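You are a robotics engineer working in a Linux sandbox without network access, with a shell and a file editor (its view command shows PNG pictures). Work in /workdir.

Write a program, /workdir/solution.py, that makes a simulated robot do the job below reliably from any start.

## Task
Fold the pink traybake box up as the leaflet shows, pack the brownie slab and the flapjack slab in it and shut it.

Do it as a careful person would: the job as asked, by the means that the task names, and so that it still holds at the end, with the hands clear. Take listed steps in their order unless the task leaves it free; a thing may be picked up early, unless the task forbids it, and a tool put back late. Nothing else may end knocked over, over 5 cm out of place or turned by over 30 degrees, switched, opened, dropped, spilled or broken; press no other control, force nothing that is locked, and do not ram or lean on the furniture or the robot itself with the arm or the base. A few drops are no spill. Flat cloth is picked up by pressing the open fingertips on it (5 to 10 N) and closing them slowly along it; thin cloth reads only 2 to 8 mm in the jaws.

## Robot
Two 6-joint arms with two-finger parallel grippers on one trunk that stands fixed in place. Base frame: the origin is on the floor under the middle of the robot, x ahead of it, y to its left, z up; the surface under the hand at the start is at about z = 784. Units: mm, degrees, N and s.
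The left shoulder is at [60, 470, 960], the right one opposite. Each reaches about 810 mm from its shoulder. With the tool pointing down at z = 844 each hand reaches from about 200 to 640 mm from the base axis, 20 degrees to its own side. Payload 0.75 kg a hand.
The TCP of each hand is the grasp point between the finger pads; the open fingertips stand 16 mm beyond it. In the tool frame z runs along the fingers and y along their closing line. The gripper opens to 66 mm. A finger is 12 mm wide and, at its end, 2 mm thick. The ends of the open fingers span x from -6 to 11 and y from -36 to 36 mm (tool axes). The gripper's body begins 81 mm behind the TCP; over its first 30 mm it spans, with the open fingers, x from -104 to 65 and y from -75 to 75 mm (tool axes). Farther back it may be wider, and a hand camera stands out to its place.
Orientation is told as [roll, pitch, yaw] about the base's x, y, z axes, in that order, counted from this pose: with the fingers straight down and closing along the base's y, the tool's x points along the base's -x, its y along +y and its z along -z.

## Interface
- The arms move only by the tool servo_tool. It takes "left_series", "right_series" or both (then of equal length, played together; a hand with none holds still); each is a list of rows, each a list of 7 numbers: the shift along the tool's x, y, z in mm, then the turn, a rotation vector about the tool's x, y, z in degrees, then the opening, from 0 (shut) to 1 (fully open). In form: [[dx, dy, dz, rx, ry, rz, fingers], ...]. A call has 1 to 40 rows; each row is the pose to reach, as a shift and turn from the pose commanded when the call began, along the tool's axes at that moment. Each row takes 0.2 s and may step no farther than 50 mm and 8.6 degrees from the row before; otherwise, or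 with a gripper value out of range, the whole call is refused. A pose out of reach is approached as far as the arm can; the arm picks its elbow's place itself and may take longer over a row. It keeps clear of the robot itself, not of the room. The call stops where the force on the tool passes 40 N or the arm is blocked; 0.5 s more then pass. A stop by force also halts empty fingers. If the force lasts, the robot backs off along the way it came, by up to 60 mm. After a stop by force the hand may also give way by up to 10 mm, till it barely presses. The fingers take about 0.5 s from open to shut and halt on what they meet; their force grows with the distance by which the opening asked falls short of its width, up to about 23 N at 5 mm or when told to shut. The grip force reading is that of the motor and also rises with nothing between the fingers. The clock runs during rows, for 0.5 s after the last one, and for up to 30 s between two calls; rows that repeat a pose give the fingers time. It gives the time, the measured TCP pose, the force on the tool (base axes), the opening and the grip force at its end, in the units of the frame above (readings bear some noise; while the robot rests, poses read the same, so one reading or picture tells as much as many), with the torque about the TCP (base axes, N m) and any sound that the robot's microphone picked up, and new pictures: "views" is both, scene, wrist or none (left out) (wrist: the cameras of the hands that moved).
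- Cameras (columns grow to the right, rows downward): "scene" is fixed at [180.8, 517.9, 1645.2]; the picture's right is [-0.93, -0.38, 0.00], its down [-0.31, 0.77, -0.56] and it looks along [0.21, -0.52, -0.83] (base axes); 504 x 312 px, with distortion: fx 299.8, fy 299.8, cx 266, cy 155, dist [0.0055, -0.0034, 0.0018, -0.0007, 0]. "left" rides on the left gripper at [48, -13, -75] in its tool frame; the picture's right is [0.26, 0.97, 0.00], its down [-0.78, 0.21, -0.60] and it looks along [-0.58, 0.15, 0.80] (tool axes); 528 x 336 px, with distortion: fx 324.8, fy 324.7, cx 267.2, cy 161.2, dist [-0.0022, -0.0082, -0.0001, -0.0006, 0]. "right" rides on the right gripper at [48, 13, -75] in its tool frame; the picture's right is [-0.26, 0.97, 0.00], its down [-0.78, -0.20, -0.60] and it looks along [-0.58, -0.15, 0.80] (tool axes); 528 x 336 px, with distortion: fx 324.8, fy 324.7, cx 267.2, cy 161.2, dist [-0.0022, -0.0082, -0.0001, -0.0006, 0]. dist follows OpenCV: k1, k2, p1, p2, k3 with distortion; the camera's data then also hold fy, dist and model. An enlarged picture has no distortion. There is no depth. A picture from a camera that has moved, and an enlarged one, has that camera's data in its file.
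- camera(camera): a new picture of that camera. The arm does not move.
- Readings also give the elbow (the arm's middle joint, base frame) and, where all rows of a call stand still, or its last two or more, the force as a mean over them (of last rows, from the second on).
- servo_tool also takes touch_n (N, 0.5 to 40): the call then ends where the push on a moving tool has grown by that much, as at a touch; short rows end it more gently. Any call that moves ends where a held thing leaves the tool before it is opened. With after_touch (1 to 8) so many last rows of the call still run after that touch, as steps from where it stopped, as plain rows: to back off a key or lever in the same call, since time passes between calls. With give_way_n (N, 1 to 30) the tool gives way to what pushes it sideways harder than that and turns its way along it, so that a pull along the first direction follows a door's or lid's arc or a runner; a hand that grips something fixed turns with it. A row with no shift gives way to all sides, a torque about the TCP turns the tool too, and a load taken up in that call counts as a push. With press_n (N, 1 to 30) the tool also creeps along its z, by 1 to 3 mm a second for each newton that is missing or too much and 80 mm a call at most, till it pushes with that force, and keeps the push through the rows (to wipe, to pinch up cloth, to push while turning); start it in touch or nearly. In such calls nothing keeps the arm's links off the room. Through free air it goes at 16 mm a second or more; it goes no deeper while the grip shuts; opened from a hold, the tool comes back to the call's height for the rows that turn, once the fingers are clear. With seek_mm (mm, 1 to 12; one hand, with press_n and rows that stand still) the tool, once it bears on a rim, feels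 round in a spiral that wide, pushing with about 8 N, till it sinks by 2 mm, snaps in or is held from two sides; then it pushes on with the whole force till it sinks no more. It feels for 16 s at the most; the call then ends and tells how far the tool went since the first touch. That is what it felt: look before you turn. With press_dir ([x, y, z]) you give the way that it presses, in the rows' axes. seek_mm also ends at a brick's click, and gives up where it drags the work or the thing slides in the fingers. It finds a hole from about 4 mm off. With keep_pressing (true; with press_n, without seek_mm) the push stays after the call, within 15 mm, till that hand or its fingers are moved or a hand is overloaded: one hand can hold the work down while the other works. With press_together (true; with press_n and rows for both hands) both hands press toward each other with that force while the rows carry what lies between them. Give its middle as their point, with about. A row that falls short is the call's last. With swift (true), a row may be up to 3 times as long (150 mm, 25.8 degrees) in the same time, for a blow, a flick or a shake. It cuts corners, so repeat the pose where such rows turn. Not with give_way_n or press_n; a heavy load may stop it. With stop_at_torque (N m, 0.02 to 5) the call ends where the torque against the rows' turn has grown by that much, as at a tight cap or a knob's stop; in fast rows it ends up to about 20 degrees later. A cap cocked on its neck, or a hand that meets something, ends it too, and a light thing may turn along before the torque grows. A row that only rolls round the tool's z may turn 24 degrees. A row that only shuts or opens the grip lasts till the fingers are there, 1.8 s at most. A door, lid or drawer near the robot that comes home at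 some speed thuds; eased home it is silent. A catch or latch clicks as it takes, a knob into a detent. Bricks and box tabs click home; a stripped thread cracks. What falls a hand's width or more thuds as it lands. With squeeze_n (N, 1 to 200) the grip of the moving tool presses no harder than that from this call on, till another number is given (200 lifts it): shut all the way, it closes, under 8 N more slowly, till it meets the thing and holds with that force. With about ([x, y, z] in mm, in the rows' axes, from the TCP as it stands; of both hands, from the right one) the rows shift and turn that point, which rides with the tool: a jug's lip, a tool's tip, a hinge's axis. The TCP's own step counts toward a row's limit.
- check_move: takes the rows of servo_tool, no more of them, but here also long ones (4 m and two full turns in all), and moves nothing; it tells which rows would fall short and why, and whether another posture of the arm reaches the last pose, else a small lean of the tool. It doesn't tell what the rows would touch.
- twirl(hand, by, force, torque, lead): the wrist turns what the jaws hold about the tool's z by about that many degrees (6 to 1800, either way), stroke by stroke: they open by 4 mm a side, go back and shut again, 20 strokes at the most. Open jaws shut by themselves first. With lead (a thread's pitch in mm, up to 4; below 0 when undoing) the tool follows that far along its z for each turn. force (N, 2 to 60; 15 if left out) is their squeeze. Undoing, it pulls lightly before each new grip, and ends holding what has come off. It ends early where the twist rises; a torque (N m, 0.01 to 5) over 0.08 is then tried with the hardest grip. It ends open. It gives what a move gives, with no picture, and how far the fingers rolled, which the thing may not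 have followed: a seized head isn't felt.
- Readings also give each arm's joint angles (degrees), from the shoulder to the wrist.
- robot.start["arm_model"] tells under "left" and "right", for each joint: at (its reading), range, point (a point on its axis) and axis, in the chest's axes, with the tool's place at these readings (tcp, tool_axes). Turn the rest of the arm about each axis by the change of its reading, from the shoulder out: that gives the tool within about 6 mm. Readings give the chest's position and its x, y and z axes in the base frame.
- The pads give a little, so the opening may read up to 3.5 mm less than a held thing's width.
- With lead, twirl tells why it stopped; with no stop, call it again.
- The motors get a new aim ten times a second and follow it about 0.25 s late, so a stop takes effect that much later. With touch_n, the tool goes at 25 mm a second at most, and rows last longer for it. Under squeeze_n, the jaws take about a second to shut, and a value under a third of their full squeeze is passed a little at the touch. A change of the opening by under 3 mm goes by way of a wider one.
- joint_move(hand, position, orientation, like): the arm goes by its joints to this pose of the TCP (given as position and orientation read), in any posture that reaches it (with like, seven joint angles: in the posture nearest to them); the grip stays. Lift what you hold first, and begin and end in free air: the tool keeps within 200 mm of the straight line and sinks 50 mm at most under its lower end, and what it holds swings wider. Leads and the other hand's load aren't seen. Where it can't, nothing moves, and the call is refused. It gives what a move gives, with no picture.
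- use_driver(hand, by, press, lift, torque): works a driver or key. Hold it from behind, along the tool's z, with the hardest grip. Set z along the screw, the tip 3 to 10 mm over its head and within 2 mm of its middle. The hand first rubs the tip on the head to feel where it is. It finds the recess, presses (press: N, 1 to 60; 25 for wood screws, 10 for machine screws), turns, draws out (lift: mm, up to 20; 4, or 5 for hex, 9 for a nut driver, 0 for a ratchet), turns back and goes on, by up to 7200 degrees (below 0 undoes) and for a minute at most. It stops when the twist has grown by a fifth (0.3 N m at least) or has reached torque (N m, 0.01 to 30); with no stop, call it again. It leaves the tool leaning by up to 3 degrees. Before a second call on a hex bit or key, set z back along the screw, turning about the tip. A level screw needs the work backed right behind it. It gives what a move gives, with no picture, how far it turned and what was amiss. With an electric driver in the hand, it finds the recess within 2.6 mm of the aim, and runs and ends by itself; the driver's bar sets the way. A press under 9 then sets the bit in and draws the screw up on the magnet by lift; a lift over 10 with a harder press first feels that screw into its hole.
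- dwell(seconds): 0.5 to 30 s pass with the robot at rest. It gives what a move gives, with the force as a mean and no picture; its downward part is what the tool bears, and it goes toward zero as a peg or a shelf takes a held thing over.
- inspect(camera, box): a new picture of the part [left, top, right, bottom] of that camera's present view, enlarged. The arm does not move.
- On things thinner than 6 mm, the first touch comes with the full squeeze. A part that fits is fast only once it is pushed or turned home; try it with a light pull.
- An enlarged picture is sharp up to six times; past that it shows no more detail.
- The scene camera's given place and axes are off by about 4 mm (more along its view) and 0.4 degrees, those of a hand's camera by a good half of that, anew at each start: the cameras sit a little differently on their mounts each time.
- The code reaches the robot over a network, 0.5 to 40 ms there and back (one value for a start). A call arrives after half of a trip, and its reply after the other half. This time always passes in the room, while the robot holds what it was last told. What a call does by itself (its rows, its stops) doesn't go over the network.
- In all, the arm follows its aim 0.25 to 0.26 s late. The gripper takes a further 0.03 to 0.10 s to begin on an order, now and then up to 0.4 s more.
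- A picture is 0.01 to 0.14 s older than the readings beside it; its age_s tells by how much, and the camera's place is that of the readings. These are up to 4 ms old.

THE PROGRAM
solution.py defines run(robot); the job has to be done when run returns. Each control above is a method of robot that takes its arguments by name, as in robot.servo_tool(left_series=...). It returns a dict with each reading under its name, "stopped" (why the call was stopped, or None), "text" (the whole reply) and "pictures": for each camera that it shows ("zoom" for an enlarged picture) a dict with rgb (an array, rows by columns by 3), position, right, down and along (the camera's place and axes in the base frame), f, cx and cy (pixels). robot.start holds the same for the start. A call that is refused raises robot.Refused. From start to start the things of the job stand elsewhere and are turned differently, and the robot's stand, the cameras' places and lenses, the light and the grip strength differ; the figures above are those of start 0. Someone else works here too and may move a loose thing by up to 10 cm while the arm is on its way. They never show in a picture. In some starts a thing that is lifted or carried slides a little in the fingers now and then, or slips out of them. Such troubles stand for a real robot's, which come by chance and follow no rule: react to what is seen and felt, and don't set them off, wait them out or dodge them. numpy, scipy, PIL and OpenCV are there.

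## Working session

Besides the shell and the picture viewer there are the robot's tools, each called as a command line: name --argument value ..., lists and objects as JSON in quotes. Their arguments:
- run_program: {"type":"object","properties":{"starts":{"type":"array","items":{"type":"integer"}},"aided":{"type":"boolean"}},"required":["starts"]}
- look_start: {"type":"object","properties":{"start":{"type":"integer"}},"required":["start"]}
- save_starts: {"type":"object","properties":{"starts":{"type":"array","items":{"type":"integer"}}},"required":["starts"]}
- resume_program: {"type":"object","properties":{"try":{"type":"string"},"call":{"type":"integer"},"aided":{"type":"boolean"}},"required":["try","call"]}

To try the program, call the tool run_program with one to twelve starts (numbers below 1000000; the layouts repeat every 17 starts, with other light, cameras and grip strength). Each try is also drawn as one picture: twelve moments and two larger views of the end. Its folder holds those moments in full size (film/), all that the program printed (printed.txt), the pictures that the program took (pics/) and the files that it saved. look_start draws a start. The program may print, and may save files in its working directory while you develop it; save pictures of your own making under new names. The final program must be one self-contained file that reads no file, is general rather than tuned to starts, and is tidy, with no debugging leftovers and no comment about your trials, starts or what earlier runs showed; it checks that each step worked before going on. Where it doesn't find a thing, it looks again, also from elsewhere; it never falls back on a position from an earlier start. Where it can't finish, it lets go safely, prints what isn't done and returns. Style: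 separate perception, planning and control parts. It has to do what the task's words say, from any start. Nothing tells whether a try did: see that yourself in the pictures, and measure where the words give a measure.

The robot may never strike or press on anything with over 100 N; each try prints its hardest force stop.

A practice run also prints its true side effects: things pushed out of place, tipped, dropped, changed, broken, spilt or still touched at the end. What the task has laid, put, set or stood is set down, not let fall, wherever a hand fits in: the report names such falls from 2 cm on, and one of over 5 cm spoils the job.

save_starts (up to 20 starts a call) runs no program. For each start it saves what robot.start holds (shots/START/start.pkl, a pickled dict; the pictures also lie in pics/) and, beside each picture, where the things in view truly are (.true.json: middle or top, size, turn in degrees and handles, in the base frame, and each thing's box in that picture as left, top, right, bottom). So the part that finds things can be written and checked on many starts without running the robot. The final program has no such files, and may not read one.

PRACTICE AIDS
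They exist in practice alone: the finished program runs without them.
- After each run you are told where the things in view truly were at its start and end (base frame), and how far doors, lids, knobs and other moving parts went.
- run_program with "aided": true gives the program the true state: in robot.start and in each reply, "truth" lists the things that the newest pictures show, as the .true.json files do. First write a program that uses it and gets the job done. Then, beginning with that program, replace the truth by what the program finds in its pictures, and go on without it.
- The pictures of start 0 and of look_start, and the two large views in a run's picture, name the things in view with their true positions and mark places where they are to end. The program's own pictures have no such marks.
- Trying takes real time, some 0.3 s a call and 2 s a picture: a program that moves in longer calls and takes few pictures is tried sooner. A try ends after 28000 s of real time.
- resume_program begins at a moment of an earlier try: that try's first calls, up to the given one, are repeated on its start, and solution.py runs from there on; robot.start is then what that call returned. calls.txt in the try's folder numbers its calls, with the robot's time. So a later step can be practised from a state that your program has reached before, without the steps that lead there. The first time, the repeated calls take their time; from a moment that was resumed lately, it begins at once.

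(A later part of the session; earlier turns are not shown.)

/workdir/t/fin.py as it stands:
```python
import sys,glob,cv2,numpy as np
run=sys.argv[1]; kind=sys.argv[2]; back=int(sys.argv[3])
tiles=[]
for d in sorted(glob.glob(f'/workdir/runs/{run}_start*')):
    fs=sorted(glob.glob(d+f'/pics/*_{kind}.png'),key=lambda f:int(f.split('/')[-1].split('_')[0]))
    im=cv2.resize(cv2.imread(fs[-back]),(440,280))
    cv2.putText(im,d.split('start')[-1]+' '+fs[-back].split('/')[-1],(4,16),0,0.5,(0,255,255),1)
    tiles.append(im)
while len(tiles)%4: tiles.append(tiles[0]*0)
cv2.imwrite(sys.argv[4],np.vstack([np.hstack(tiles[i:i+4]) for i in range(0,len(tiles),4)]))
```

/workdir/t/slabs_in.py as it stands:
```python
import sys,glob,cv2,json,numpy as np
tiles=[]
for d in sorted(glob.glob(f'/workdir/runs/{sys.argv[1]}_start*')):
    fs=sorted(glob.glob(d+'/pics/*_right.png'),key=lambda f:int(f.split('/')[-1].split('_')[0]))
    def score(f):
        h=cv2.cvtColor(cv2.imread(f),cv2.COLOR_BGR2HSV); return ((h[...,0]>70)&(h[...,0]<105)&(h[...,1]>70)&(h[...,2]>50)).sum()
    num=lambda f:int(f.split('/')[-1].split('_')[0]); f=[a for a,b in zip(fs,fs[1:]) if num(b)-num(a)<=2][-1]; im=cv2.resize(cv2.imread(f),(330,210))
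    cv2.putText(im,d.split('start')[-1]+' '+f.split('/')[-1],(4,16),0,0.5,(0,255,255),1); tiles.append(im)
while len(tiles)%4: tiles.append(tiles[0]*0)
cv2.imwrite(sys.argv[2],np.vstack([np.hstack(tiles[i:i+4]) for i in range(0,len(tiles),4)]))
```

View /workdir/pics/f1.png

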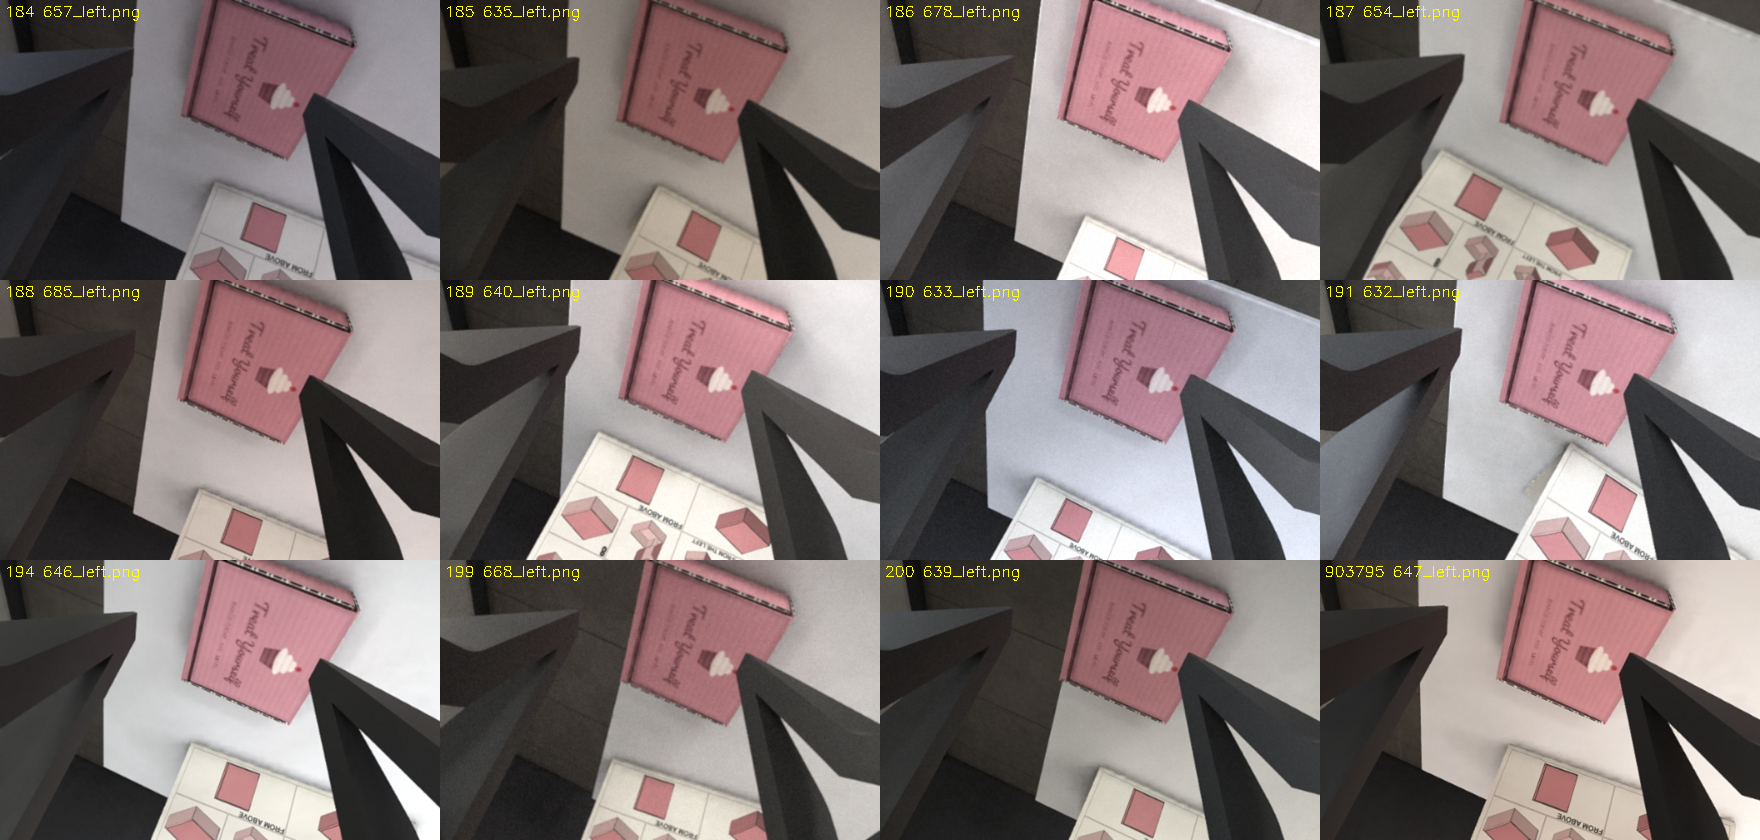

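View /workdir/pics/f2.png

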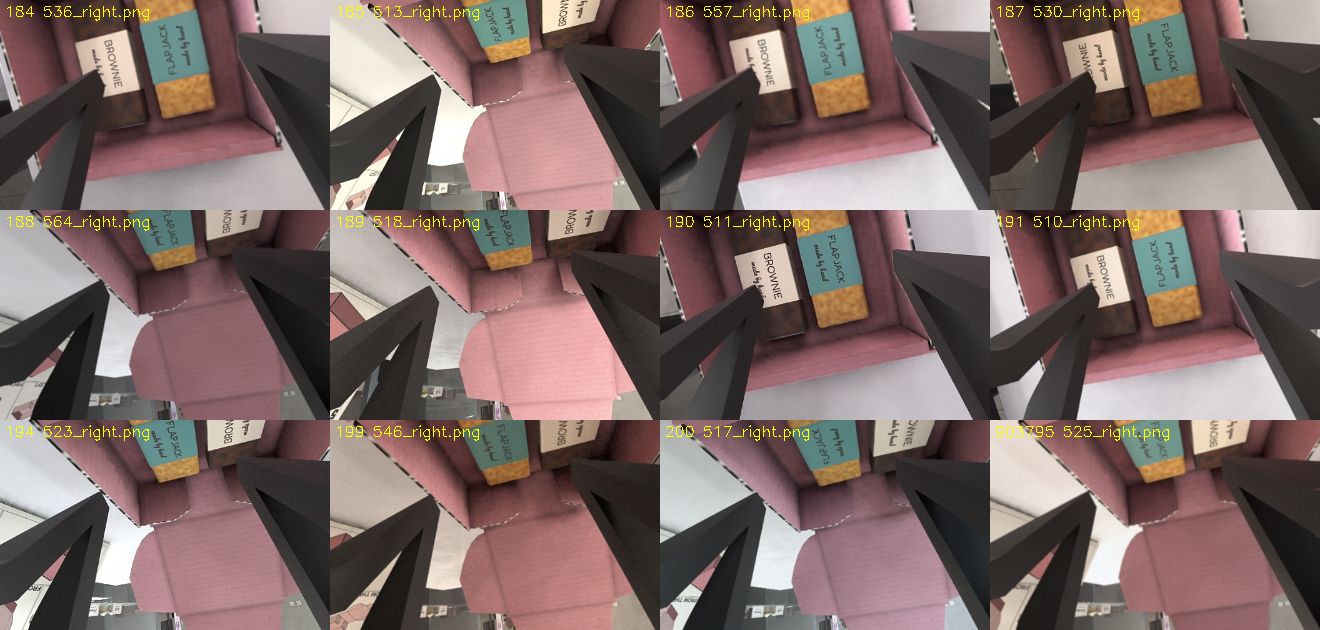

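run_program --starts '[192,193,195,196,197,198]'

```text
start 192: the program ran to its end; ended at 1198 s after 590 calls; force stops 0; side effects: none; picture: runs/082_start192/film.png
truly, at the start (base frame, mm): pink traybake box middle [383.0, 44.0, 785.0], turned -20.0 degrees; brownie slab middle [400.0, -236.0, 793.0], turned 171.0 degrees; pink traybake box inside top [384.0, 45.0, 787.0], turned -20.0 degrees; flapjack slab middle [558.0, -186.0, 793.0], turned -142.0 degrees; pink traybake box left side middle [279.0, 82.0, 785.0], turned to -0.0 degrees (shut 90.0, open 0.0); pink traybake box front wall middle [347.0, -56.0, 785.0], turned to -0.0 degrees (shut 90.0, open 0.0); pink traybake box left front ear middle [244.0, -15.0, 785.0], turned to -0.0 degrees (shut 90.0, open 0.0); pink traybake box back wall middle [420.0, 144.0, 785.0], turned to -0.0 degrees (shut 90.0, open 0.0); pink traybake box wall top middle [336.0, -87.0, 785.0], turned to -0.0 degrees (shut 90.0, open 0.0); pink traybake box left back ear middle [314.0, 178.0, 785.0], turned to 0.0 degrees (shut 90.0, open 0.0); pink traybake box right side middle [488.0, 6.0, 785.0], turned to -0.0 degrees (shut 90.0, open 0.0); pink traybake box inner wall middle [325.0, -118.0, 785.0], turned to 0.0 degrees (shut 90.0, open 0.0); pink traybake box right front ear middle [453.0, -91.0, 785.0], turned to -0.0 degrees (shut 90.0, open 0.0); pink traybake box right back ear middle [523.0, 102.0, 785.0], turned to 0.0 degrees (shut 90.0, open 0.0); pink traybake box lid middle [454.0, 239.0, 785.0], turned to 0.0 degrees (shut 90.0, open 0.0); pink traybake box left lid wing middle [362.0, 276.0, 785.0], turned to 0.0 degrees (shut 90.0, open 0.0)
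truly, at the end (base frame, mm): pink traybake box middle [401.0, -47.0, 785.0], turned 1.0 degrees; bundled apron middle [418.0, 702.0, 844.0], turned -82.0 degrees; bundled apron middle [420.0, 715.0, 806.0], turned -90.0 degrees; pink traybake box wall top middle [402.0, -121.0, 844.0], turned to 90.8 degrees (shut 90.0, open 0.0); pink traybake box front wall middle [402.0, -124.0, 815.0], turned to 89.5 degrees (shut 90.0, open 0.0); pink traybake box inner wall middle [402.0, -117.0, 815.0], turned to 88.5 degrees (shut 90.0, open 0.0); pink traybake box lid flap middle [402.0, -112.0, 813.0], turned to 85.4 degrees (shut 90.0, open 0.0); pink traybake box lid middle [401.0, -40.0, 841.0], turned to 94.5 degrees (shut 90.0, open 0.0); pink traybake box left side middle [320.0, -48.0, 815.0], turned to 89.7 degrees (shut 90.0, open 0.0); pink traybake box left lid wing middle [326.0, -44.0, 818.0], turned to 95.2 degrees (shut 90.0, open 0.0)
truly, parts that move: pink traybake box left side turns from 90 (shut) to 0 (open) degrees: -0 at the start, -0 to 148 on the way, 89.7 at the end; pink traybake box front wall turns from 90 (shut) to 0 (open) degrees: -0 at the start, -0.2 to 90.4 on the way, 89.5 at the end; pink traybake box left front ear turns from 90 (shut) to 0 (open) degrees: -0 at the start, -32.5 to 145.2 on the way, 89.6 at the end; pink traybake box back wall turns from 90 (shut) to 0 (open) degrees: -0 at the start, -0.6 to 90.4 on the way, 88 at the end; pink traybake box wall top turns from 90 (shut) to 0 (open) degrees: -0 at the start, -0 to 96.5 on the way, 90.8 at the end; pink traybake box left back ear turns from 90 (shut) to 0 (open) degrees: 0 at the start, -32.4 to 146.8 on the way, 89.5 at the end; pink traybake box right side turns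 from 90 (shut) to 0 (open) degrees: -0 at the start, -0 to 147.5 on the way, 89.7 at the end; pink traybake box inner wall turns from 90 (shut) to 0 (open) degrees: 0 at the start, 0 to 109.8 on the way, 88.5 at the end
The box is folded, packed and shut.

start 193: the program ran to its end; ended at 1180 s after 587 calls; force stops 0; side effects: none; picture: runs/082_start193/film.png
truly, at the start (base frame, mm): pink traybake box middle [369.0, 133.0, 785.0], turned -10.0 degrees; brownie slab middle [342.0, -185.0, 793.0], turned 34.0 degrees; pink traybake box inside top [370.0, 134.0, 787.0], turned -10.0 degrees; flapjack slab middle [477.0, -157.0, 793.0], turned -172.0 degrees; pink traybake box front wall middle [351.0, 28.0, 785.0], turned to -0.0 degrees (shut 90.0, open 0.0); pink traybake box left side middle [260.0, 152.0, 785.0], turned to -0.0 degrees (shut 90.0, open 0.0); pink traybake box inner wall middle [339.0, -36.0, 785.0], turned to -0.0 degrees (shut 90.0, open 0.0); pink traybake box wall top middle [345.0, -4.0, 785.0], turned to -0.0 degrees (shut 90.0, open 0.0); pink traybake box left front ear middle [242.0, 51.0, 785.0], turned to -0.0 degrees (shut 90.0, open 0.0); pink traybake box right side middle [479.0, 113.0, 785.0], turned to -0.0 degrees (shut 90.0, open 0.0); pink traybake box back wall middle [388.0, 237.0, 785.0], turned to -0.0 degrees (shut 90.0, open 0.0); pink traybake box right front ear middle [461.0, 12.0, 785.0], turned to -0.0 degrees (shut 90.0, open 0.0); pink traybake box left back ear middle [278.0, 253.0, 785.0], turned to 0.0 degrees (shut 90.0, open 0.0); pink traybake box right back ear middle [497.0, 214.0, 785.0], turned to 0.0 degrees (shut 90.0, open 0.0); pink traybake box lid middle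 [406.0, 337.0, 785.0], turned to 0.0 degrees (shut 90.0, open 0.0); pink traybake box left lid wing middle [308.0, 357.0, 785.0], turned to 0.0 degrees (shut 90.0, open 0.0)
truly, at the end (base frame, mm): pink traybake box middle [401.0, -56.0, 785.0], turned -1.0 degrees; brownie slab middle [369.0, -55.0, 796.0], turned -91.0 degrees; flapjack slab middle [429.0, -57.0, 796.0], turned -90.0 degrees; pink traybake box wall top middle [400.0, -129.0, 844.0], turned to 89.8 degrees (shut 90.0, open 0.0); pink traybake box left front ear middle [348.0, -128.0, 815.0], turned to 89.6 degrees (shut 90.0, open 0.0); pink traybake box front wall middle [400.0, -132.0, 815.0], turned to 89.5 degrees (shut 90.0, open 0.0); bundled apron middle [418.0, 752.0, 844.0], turned -82.0 degrees; pink traybake box inner wall middle [400.0, -125.0, 815.0], turned to 89.6 degrees (shut 90.0, open 0.0); pink traybake box lid flap middle [400.0, -121.0, 813.0], turned to 85.5 degrees (shut 90.0, open 0.0); bundled apron middle [420.0, 765.0, 806.0], turned -90.0 degrees; pink traybake box lid middle [401.0, -48.0, 841.0], turned to 94.3 degrees (shut 90.0, open 0.0); pink traybake box left side middle [319.0, -55.0, 815.0], turned to 89.7 degrees (shut 90.0, open 0.0); pink traybake box left lid wing middle [325.0, -50.0, 819.0], turned to 93.7 degrees (shut 90.0, open 0.0)
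truly, parts that move: pink traybake box front wall turns from 90 (shut) to 0 (open) degrees: -0 at the start, -0.7 to 90.4 on the way, 89.5 at the end; pink traybake box left side turns from 90 (shut) to 0 (open) degrees: -0 at the start, -0 to 147.2 on the way, 89.7 at the end; pink traybake box inner wall turns from 90 (shut) to 0 (open) degrees: -0 at the start, -0 to 109.6 on the way, 89.6 at the end; pink traybake box wall top turns from 90 (shut) to 0 (open) degrees: -0 at the start, -0 to 96.8 on the way, 89.8 at the end; pink traybake box left front ear turns from 90 (shut) to 0 (open) degrees: -0 at the start, -28.9 to 145.2 on the way, 89.6 at the end; pink traybake box right side turns from 90 (shut) to 0 (open) degrees: -0 at the start, -0 to 147.6 on the way, 89.7 at the end; pink traybake box back wall turns from 90 (shut) to 0 (open) degrees: -0 at the start, -0.3 to 90.4 on the way, 88 at the end; pink traybake box right front ear turns from 90 (shut) to 0 (open) degrees: -0 at the start, -30.2 to 151.8 on the way, 89.6 at the end
The box is folded, packed and shut.

start 195: the program ran to its end; ended at 1188 s after 582 calls; force stops 0; side effects: none; picture: runs/082_start195/film.png
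truly, at the start (base frame, mm): pink traybake box middle [370.0, 143.0, 785.0], turned -6.0 degrees; brownie slab middle [328.0, -135.0, 793.0], turned 177.0 degrees; pink traybake box inside top [370.0, 145.0, 787.0], turned -6.0 degrees; flapjack slab middle [547.0, -148.0, 793.0], turned 0.0 degrees; pink traybake box back wall middle [381.0, 249.0, 785.0], turned to -0.0 degrees (shut 90.0, open 0.0); pink traybake box left back ear middle [270.0, 257.0, 785.0], turned to 0.0 degrees (shut 90.0, open 0.0); pink traybake box left side middle [259.0, 155.0, 785.0], turned to -0.0 degrees (shut 90.0, open 0.0); pink traybake box right back ear middle [491.0, 234.0, 785.0], turned to 0.0 degrees (shut 90.0, open 0.0); pink traybake box right side middle [480.0, 132.0, 785.0], turned to -0.0 degrees (shut 90.0, open 0.0); pink traybake box lid middle [392.0, 350.0, 785.0], turned to 0.0 degrees (shut 90.0, open 0.0); pink traybake box front wall middle [358.0, 38.0, 785.0], turned to -0.0 degrees (shut 90.0, open 0.0); pink traybake box left lid wing middle [293.0, 364.0, 785.0], turned to 0.0 degrees (shut 90.0, open 0.0); pink traybake box right lid wing middle [491.0, 342.0, 785.0], turned to 0.0 degrees (shut 90.0, open 0.0); pink traybake box left front ear middle [248.0, 53.0, 785.0], turned to -0.0 degrees (shut 90.0, open 0.0); pink traybake box inner wall middle [351.0, -27.0, 785.0], turned to 0.0 degrees (shut 90.0, open 0.0); pink traybake box wall top middle [355.0, 5.0, 785.0], turned to -0.0 degrees (shut 90.0, open 0.0)
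truly, at the end (base frame, mm): pink traybake box middle [399.0, -61.0, 785.0], turned 0.0 degrees; pink traybake box wall top middle [399.0, -135.0, 844.0], turned to 92.1 degrees (shut 90.0, open 0.0); pink traybake box front wall middle [399.0, -138.0, 815.0], turned to 89.5 degrees (shut 90.0, open 0.0); pink traybake box inner wall middle [399.0, -131.0, 815.0], turned to 87.2 degrees (shut 90.0, open 0.0); pink traybake box lid flap middle [399.0, -126.0, 814.0], turned to 85.6 degrees (shut 90.0, open 0.0); bundled apron middle [418.0, 802.0, 844.0], turned -82.0 degrees; pink traybake box lid middle [399.0, -54.0, 841.0], turned to 94.2 degrees (shut 90.0, open 0.0); pink traybake box left side middle [318.0, -61.0, 815.0], turned to 89.6 degrees (shut 90.0, open 0.0); pink traybake box left lid wing middle [324.0, -57.0, 819.0], turned to 94.1 degrees (shut 90.0, open 0.0)
truly, parts that move: pink traybake box back wall turns from 90 (shut) to 0 (open) degrees: -0 at the start, -0.2 to 90.4 on the way, 88 at the end; pink traybake box left back ear turns from 90 (shut) to 0 (open) degrees: 0 at the start, -30.6 to 146 on the way, 89.5 at the end; pink traybake box left side turns from 90 (shut) to 0 (open) degrees: -0 at the start, -0 to 147.6 on the way, 89.6 at the end; pink traybake box right back ear turns from 90 (shut) to 0 (open) degrees: 0 at the start, -32.5 to 146 on the way, 89.5 at the end; pink traybake box right side turns from 90 (shut) to 0 (open) degrees: -0 at the start, -0 to 148.1 on the way, 89.6 at the end; pink traybake box lid turns from 90 (shut) to 0 (open) degrees: 0 at the start, -0.1 to 94.2 on the way, 94.2 at the end; pink traybake box front wall turns from 90 (shut) to 0 (open) degrees: -0 at the start, -0.2 to 90.4 on the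 way, 89.5 at the end; pink traybake box left lid wing turns from 90 (shut) to 0 (open) degrees: 0 at the start, 0 to 158.4 on the way, 94.1 at the end
The box is folded, packed and shut.

start 196: the program ran to its end; ended at 1269 s after 647 calls; force stops 0; side effects: none; picture: runs/082_start196/film.png
truly, at the start (base frame, mm): pink traybake box middle [421.0, 159.0, 785.0], turned -17.0 degrees; brownie slab middle [415.0, -131.0, 793.0], turned 153.0 degrees; pink traybake box inside top [421.0, 161.0, 787.0], turned -17.0 degrees; flapjack slab middle [616.0, -102.0, 793.0], turned -138.0 degrees; pink traybake box left back ear middle [345.0, 290.0, 785.0], turned to 0.0 degrees (shut 90.0, open 0.0); pink traybake box back wall middle [452.0, 261.0, 785.0], turned to -0.0 degrees (shut 90.0, open 0.0); pink traybake box left lid wing middle [387.0, 390.0, 785.0], turned to 0.0 degrees (shut 90.0, open 0.0); pink traybake box lid middle [481.0, 358.0, 785.0], turned to 0.0 degrees (shut 90.0, open 0.0); pink traybake box left side middle [315.0, 192.0, 785.0], turned to -0.0 degrees (shut 90.0, open 0.0); pink traybake box right back ear middle [557.0, 225.0, 785.0], turned to 0.0 degrees (shut 90.0, open 0.0); pink traybake box right lid wing middle [577.0, 332.0, 785.0], turned to 0.0 degrees (shut 90.0, open 0.0); pink traybake box right side middle [527.0, 127.0, 785.0], turned to -0.0 degrees (shut 90.0, open 0.0); pink traybake box lid flap middle [509.0, 450.0, 785.0], turned to 0.0 degrees (shut 90.0, open 0.0); pink traybake box left front ear middle [285.0, 93.0, 785.0], turned to -0.0 degrees (shut 90.0, open 0.0); pink traybake box front wall middle [390.0, 58.0, 785.0], turned to -0.0 degrees (shut 90.0, open 0.0);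 pink traybake box wall top middle [380.0, 26.0, 785.0], turned to -0.0 degrees (shut 90.0, open 0.0)
truly, at the end (base frame, mm): pink traybake box wall top middle [401.0, -125.0, 844.0], turned to 90.5 degrees (shut 90.0, open 0.0); pink traybake box front wall middle [401.0, -128.0, 815.0], turned to 89.5 degrees (shut 90.0, open 0.0); pink traybake box inner wall middle [402.0, -121.0, 815.0], turned to 88.8 degrees (shut 90.0, open 0.0); pink traybake box lid flap middle [402.0, -116.0, 814.0], turned to 85.8 degrees (shut 90.0, open 0.0); bundled apron middle [418.0, 802.0, 844.0], turned -82.0 degrees; pink traybake box lid middle [403.0, -44.0, 841.0], turned to 94.1 degrees (shut 90.0, open 0.0); pink traybake box left side middle [321.0, -50.0, 815.0], turned to 89.6 degrees (shut 90.0, open 0.0); pink traybake box left lid wing middle [327.0, -46.0, 819.0], turned to 93.6 degrees (shut 90.0, open 0.0); bundled apron middle [420.0, 815.0, 806.0], turned -90.0 degrees
truly, parts that move: pink traybake box left back ear turns from 90 (shut) to 0 (open) degrees: 0 at the start, -29.6 to 146.5 on the way, 89.5 at the end; pink traybake box back wall turns from 90 (shut) to 0 (open) degrees: -0 at the start, -0.3 to 90.4 on the way, 88 at the end; pink traybake box left lid wing turns from 90 (shut) to 0 (open) degrees: 0 at the start, 0 to 157.2 on the way, 93.6 at the end; pink traybake box lid turns from 90 (shut) to 0 (open) degrees: 0 at the start, -0.1 to 94.1 on the way, 94.1 at the end; pink traybake box left side turns from 90 (shut) to 0 (open) degrees: -0 at the start, -0 to 147.4 on the way, 89.6 at the end; pink traybake box right back ear turns from 90 (shut) to 0 (open) degrees: 0 at the start, -26.8 to 145.2 on the way, 89.5 at the end; pink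 traybake box right lid wing turns from 90 (shut) to 0 (open) degrees: 0 at the start, 0 to 160.7 on the way, 95.1 at the end; pink traybake box right side turns from 90 (shut) to 0 (open) degrees: -0 at the start, -0 to 146 on the way, 89.6 at the end
Trouble while trying to pack the flapjack: the flapjack isn't where it was
Trouble while carrying the flapjack: stopped in row 6 (right hand): the held thing left the tool; the commanded pose is now the measured one
Trouble while trying to pack the flapjack: the flapjack isn't in the jaws
The box is folded, packed and shut.

start 197: the program ran to its end; ended at 1216 s after 612 calls; force stops 0; side effects: none; picture: runs/082_start197/film.png
truly, at the start (base frame, mm): pink traybake box middle [381.0, -2.0, 785.0], turned 2.0 degrees; brownie slab middle [262.0, -198.0, 793.0], turned 76.0 degrees; pink traybake box inside top [381.0, -1.0, 787.0], turned 2.0 degrees; flapjack slab middle [554.0, -205.0, 793.0], turned -17.0 degrees; pink traybake box back wall middle [377.0, 104.0, 785.0], turned to -0.0 degrees (shut 90.0, open 0.0); pink traybake box left back ear middle [266.0, 96.0, 785.0], turned to 0.0 degrees (shut 90.0, open 0.0); pink traybake box left side middle [270.0, -7.0, 785.0], turned to 0.0 degrees (shut 90.0, open 0.0); pink traybake box inner wall middle [388.0, -174.0, 785.0], turned to 0.0 degrees (shut 90.0, open 0.0); pink traybake box wall top middle [386.0, -141.0, 785.0], turned to -0.0 degrees (shut 90.0, open 0.0); pink traybake box right back ear middle [488.0, 104.0, 785.0], turned to 0.0 degrees (shut 90.0, open 0.0); pink traybake box right side middle [492.0, 2.0, 785.0], turned to -0.0 degrees (shut 90.0, open 0.0); pink traybake box lid middle [373.0, 205.0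, 785.0], turned to 0.0 degrees (shut 90.0, open 0.0); pink traybake box front wall middle [385.0, -109.0, 785.0], turned to 0.0 degrees (shut 90.0, open 0.0); pink traybake box left lid wing middle [274.0, 204.0, 785.0], turned to 0.0 degrees (shut 90.0, open 0.0); pink traybake box left front ear middle [274.0, -109.0, 785.0], turned to -0.0 degrees (shut 90.0, open 0.0); pink traybake box right front ear middle [496.0, -101.0, 785.0], turned to -0.0 degrees (shut 90.0, open 0.0)
truly, at the end (base frame, mm): pink traybake box middle [399.0, -46.0, 785.0], turned 0.0 degrees; bundled apron middle [368.0, 702.0, 844.0], turned -82.0 degrees; bundled apron middle [370.0, 715.0, 806.0], turned -90.0 degrees; pink traybake box wall top middle [399.0, -120.0, 844.0], turned to 91.5 degrees (shut 90.0, open 0.0); pink traybake box front wall middle [399.0, -123.0, 815.0], turned to 89.5 degrees (shut 90.0, open 0.0); pink traybake box inner wall middle [399.0, -116.0, 815.0], turned to 87.8 degrees (shut 90.0, open 0.0); pink traybake box lid flap middle [399.0, -112.0, 813.0], turned to 85.3 degrees (shut 90.0, open 0.0); pink traybake box lid middle [399.0, -39.0, 841.0], turned to 94.5 degrees (shut 90.0, open 0.0); pink traybake box left side middle [317.0, -47.0, 815.0], turned to 89.7 degrees (shut 90.0, open 0.0); pink traybake box left lid wing middle [324.0, -42.0, 818.0], turned to 94.8 degrees (shut 90.0, open 0.0)
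truly, parts that move: pink traybake box back wall turns from 90 (shut) to 0 (open) degrees: -0 at the start, -0.5 to 90.4 on the way, 88 at the end; pink traybake box left back ear turns from 90 (shut) to 0 (open) degrees: 0 at the start, -34.9 to 145 on the way, 89.5 at the end; pink traybake box left side turns from 90 (shut) to 0 (open) degrees: 0 at the start, 0 to 148.6 on the way, 89.7 at the end; pink traybake box inner wall turns from 90 (shut) to 0 (open) degrees: 0 at the start, 0 to 104.5 on the way, 87.8 at the end; pink traybake box wall top turns from 90 (shut) to 0 (open) degrees: -0 at the start, -0 to 97.4 on the way, 91.5 at the end; pink traybake box right back ear turns from 90 (shut) to 0 (open) degrees: 0 at the start, -30.5 to 147.3 on the way, 89.5 at the end; pink traybake box right side turns from 90 (shut) to 0 (open) degrees: -0 at the start, -0 to 147.6 on the way, 89.7 at the end; pink traybake box lid turns from 90 (shut) to 0 (open) degrees: 0 at the start, -0.1 to 94.5 on the way, 94.5 at the end
The box is folded, packed and shut.

start 198: the program ran to its end; ended at 1202 s after 593 calls; force stops 0; side effects: none; picture: runs/082_start198/film.png
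truly, at the start (base frame, mm): pink traybake box middle [455.0, 19.0, 785.0], turned -4.0 degrees; brownie slab middle [311.0, -239.0, 793.0], turned 87.0 degrees; pink traybake box inside top [455.0, 21.0, 787.0], turned -4.0 degrees; flapjack slab middle [487.0, -266.0, 793.0], turned -16.0 degrees; pink traybake box left side middle [344.0, 28.0, 785.0], turned to -0.0 degrees (shut 90.0, open 0.0); pink traybake box left back ear middle [352.0, 130.0, 785.0], turned to 0.0 degrees (shut 90.0, open 0.0); pink traybake box left front ear middle [336.0, -75.0, 785.0], turned to -0.0 degrees (shut 90.0, open 0.0); pink traybake box inner wall middle [442.0, -152.0, 785.0], turned to 0.0 degrees (shut 90.0, open 0.0); pink traybake box wall top middle [444.0, -120.0, 785.0], turned to -0.0 degrees (shut 90.0, open 0.0); pink traybake box back wall middle [463.0, 125.0, 785.0], turned to -0.0 degrees (shut 90.0, open 0.0); pink traybake box left lid wing middle [372.0, 237.0, 785.0], turned to 0.0 degrees (shut 90.0, open 0.0); pink traybake box front wall middle [447.0, -87.0, 785.0], turned to -0.0 degrees (shut 90.0, open 0.0); pink traybake box lid middle [471.0, 226.0, 785.0], turned to 0.0 degrees (shut 90.0, open 0.0); pink traybake box right front ear middle [558.0, -92.0, 785.0], turned to -0.0 degrees (shut 90.0, open 0.0); pink traybake box right side middle [566.0, 10.0, 785.0], turned to -0.0 degrees (shut 90.0, open 0.0); pink traybake box right back ear middle [574.0, 113.0, 785.0], turned to 0.0 degrees (shut 90.0, open 0.0)
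truly, at the end (base frame, mm): pink traybake box middle [404.0, -53.0, 785.0], turned 1.0 degrees; brownie slab middle [376.0, -51.0, 796.0], turned 91.0 degrees; flapjack slab middle [432.0, -51.0, 796.0], turned -89.0 degrees; bundled apron middle [368.0, 652.0, 844.0], turned -82.0 degrees; bundled apron middle [370.0, 665.0, 806.0], turned -90.0 degrees; pink traybake box wall top middle [404.0, -126.0, 844.0], turned to 90.7 degrees (shut 90.0, open 0.0); pink traybake box front wall middle [404.0, -130.0, 815.0], turned to 89.5 degrees (shut 90.0, open 0.0); pink traybake box inner wall middle [404.0, -123.0, 815.0], turned to 88.7 degrees (shut 90.0, open 0.0); pink traybake box lid flap middle [404.0, -118.0, 813.0], turned to 85.4 degrees (shut 90.0, open 0.0); pink traybake box lid middle [403.0, -46.0, 841.0], turned to 94.4 degrees (shut 90.0, open 0.0); pink traybake box left side middle [322.0, -54.0, 815.0], turned to 89.7 degrees (shut 90.0, open 0.0); pink traybake box left lid wing middle [329.0, -49.0, 819.0], turned to 95.4 degrees (shut 90.0, open 0.0)
truly, parts that move: pink traybake box left side turns from 90 (shut) to 0 (open) degrees: -0 at the start, -0 to 147.6 on the way, 89.7 at the end; pink traybake box left back ear turns from 90 (shut) to 0 (open) degrees: 0 at the start, -30.5 to 146.9 on the way, 89.5 at the end; pink traybake box left front ear turns from 90 (shut) to 0 (open) degrees: -0 at the start, -30.5 to 147.1 on the way, 89.6 at the end; pink traybake box inner wall turns from 90 (shut) to 0 (open) degrees: 0 at the start, 0 to 105.1 on the way, 88.7 at the end; pink traybake box wall top turns from 90 (shut) to 0 (open) degrees: -0 at the start, -0 to 96.4 on the way, 90.7 at the end; pink traybake box back wall turns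 from 90 (shut) to 0 (open) degrees: -0 at the start, -0.5 to 90.4 on the way, 88 at the end; pink traybake box left lid wing turns from 90 (shut) to 0 (open) degrees: 0 at the start, 0 to 160.6 on the way, 95.4 at the end; pink traybake box front wall turns from 90 (shut) to 0 (open) degrees: -0 at the start, -0.7 to 90.4 on the way, 89.5 at the end
The box is folded, packed and shut.
```

```bash
cd /workdir && python3 t/fin.py 082 left 1 pics/f3.png; python3 t/slabs_in.py 082 pics/f4.png; cat runs/082_start196/printed.txt; grep -n -i "left the tool\|thud" runs/082_start196/calls.txt | head; head -c 600 runs/082_start196/calls.txt; cat mont.py | head -30
```

```text
Trouble while trying to pack the flapjack: the flapjack isn't where it was
Trouble while carrying the flapjack: stopped in row 6 (right hand): the held thing left the tool; the commanded pose is now the measured one
Trouble while trying to pack the flapjack: the flapjack isn't in the jaws
The box is folded, packed and shut.
1 1.3 s joint_move
2 2.9 s joint_move
3 2.9 s inspect
4 5.1 s servo_tool
5 7.2 s servo_tool
6 9.8 s servo_tool
7 11.3 s servo_tool
8 11.3 s camera
9 14.2 s servo_tool
10 14.2 s camera
11 16.8 s servo_tool
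12 18.1 s servo_tool
13 18.1 s camera
14 20.0 s servo_tool
15 22.5 s servo_tool
16 24.8 s servo_tool
17 25.9 s servo_tool
18 25.9 s camera
19 27.9 s servo_tool
20 29.8 s servo_tool
21 31.3 s servo_tool
22 31.3 s camera
23 33.1 s servo_tool
24 34.6 s servo_tool
25 34.6 s camera
26 36.5 s servo_tool
27 38.2 s servo_tool
28 39.5 s servo_tool
29 39.5 s camera
30 42.9 s servo_tool
31 42.9 s cameraimport sys,cv2,numpy as np,glob,os
def mont(files,out,cols=3,rot=False,scale=1.0):
    ims=[]
    for f in files:
        im=cv2.imread(f)
        if rot: im=im[::-1,::-1].copy()
        if scale!=1: im=cv2.resize(im,None,fx=scale,fy=scale,interpolation=cv2.INTER_AREA if scale<1 else cv2.INTER_CUBIC)
        cv2.putText(im,os.path.basename(f)[:-4],(3,14),0,0.5,(0,255,255),1)
        ims.append(im)
    H=max(i.shape[0] for i in ims);W=max(i.shape[1] for i in ims)
    rows=(len(ims)+cols-1)//cols
    o=np.zeros((H*rows,W*cols,3),np.uint8)
    for k,i in enumerate(ims): o[k//cols*H:k//cols*H+i.shape[0],k%cols*W:k%cols*W+i.shape[1]]=i
    cv2.imwrite(out,o)
if __name__=='__main__':
    a=sys.argv[1:]
    rot='-r' in a; a=[x for x in a if x!='-r']
    cols=3;scale=1.0
    for x in list(a):
        if x.startswith('-c'): cols=int(x[2:]); a.remove(x)
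        if x.startswith('-s'): scale=float(x[2:]); a.remove(x)
    mont(a,'/workdir/pics/m.png',cols,rot,scale)
```

View /workdir/pics/f3.png

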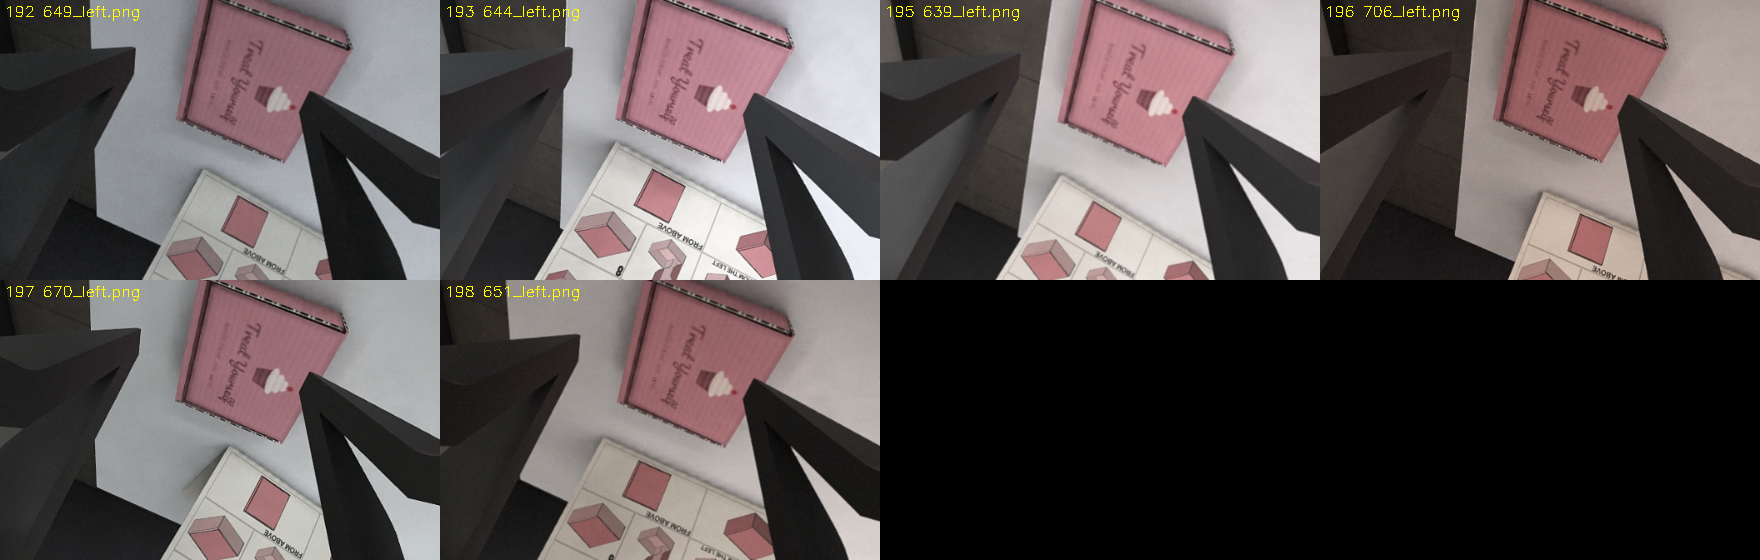

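View /workdir/pics/f4.png

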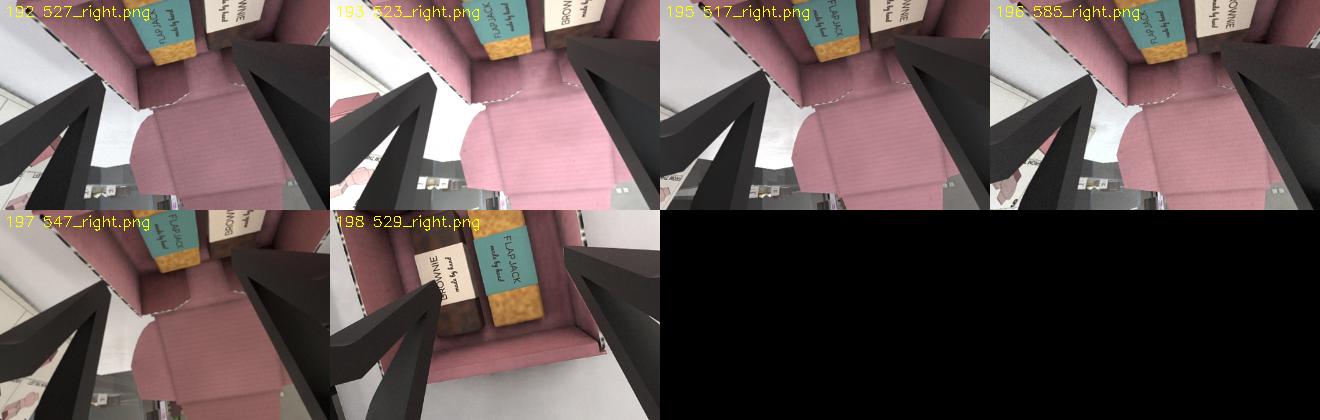

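```bash
cd /workdir && ls runs/082_start196/pics | grep png | tail -60 | tr '\n' ' '
```

```text
490_left.png 491_right.png 492_zoom.png 493_zoom.png 499_right.png 501_right.png 510_left.png 511_zoom.png 512_zoom.png 514_zoom.png 518_right.png 519_zoom.png 525_right.png 527_right.png 531_left.png 532_zoom.png 545_left.png 546_zoom.png 550_right.png 553_right.png 555_right.png 557_right.png 559_right.png 561_right.png 568_right.png 571_right.png 575_left.png 576_zoom.png 585_right.png 586_left.png 587_right.png 588_zoom.png 592_left.png 593_right.png 594_zoom.png 598_left.png 599_zoom.png 604_left.png 605_right.png 606_zoom.png 609_left.png 610_zoom.png 622_left.png 623_zoom.png 633_left.png 634_zoom.png 645_left.png 646_zoom.png 649_left.png 650_right.png 651_zoom.png 656_left.png 657_zoom.png 665_left.png 666_zoom.png 677_left.png 678_zoom.png 691_left.png 692_zoom.png 706_left.png 
```

```bash
cd /workdir && p=runs/082_start196/pics; python3 mont.py -c4 -s0.7 $p/514_zoom.png $p/518_right.png $p/519_zoom.png $p/527_right.png $p/532_zoom.png $p/546_zoom.png $p/561_right.png $p/571_right.png; cmp <(cat keep/r81/*.py) solution.py && echo unchanged; grep -n "open(\|truth\|pickle\|imwrite" solution.py
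```

```text
unchanged
```

View /workdir/pics/m.png

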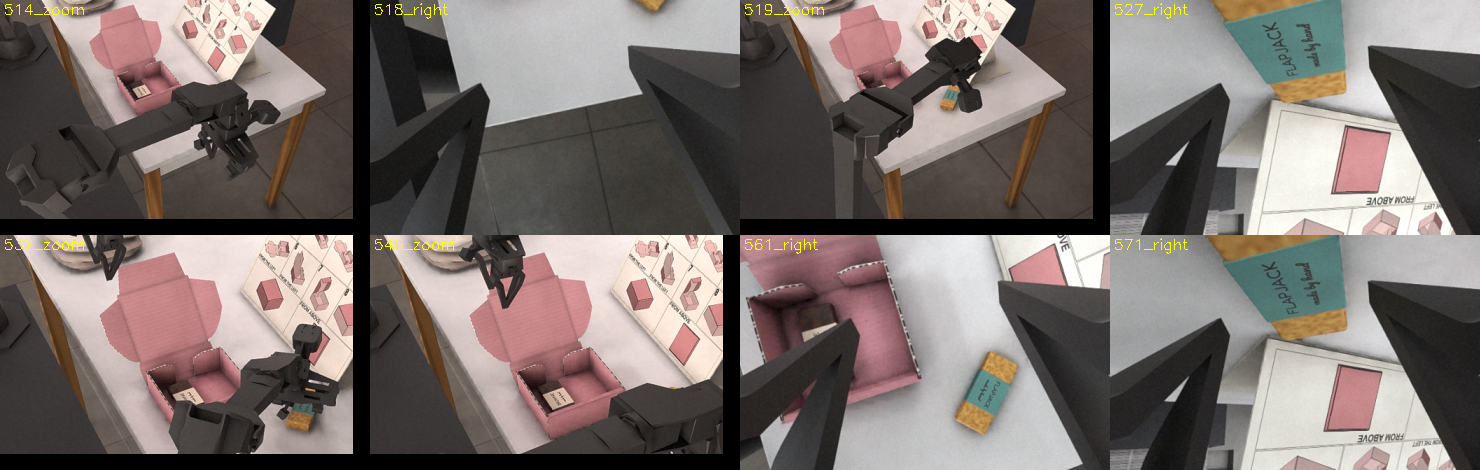

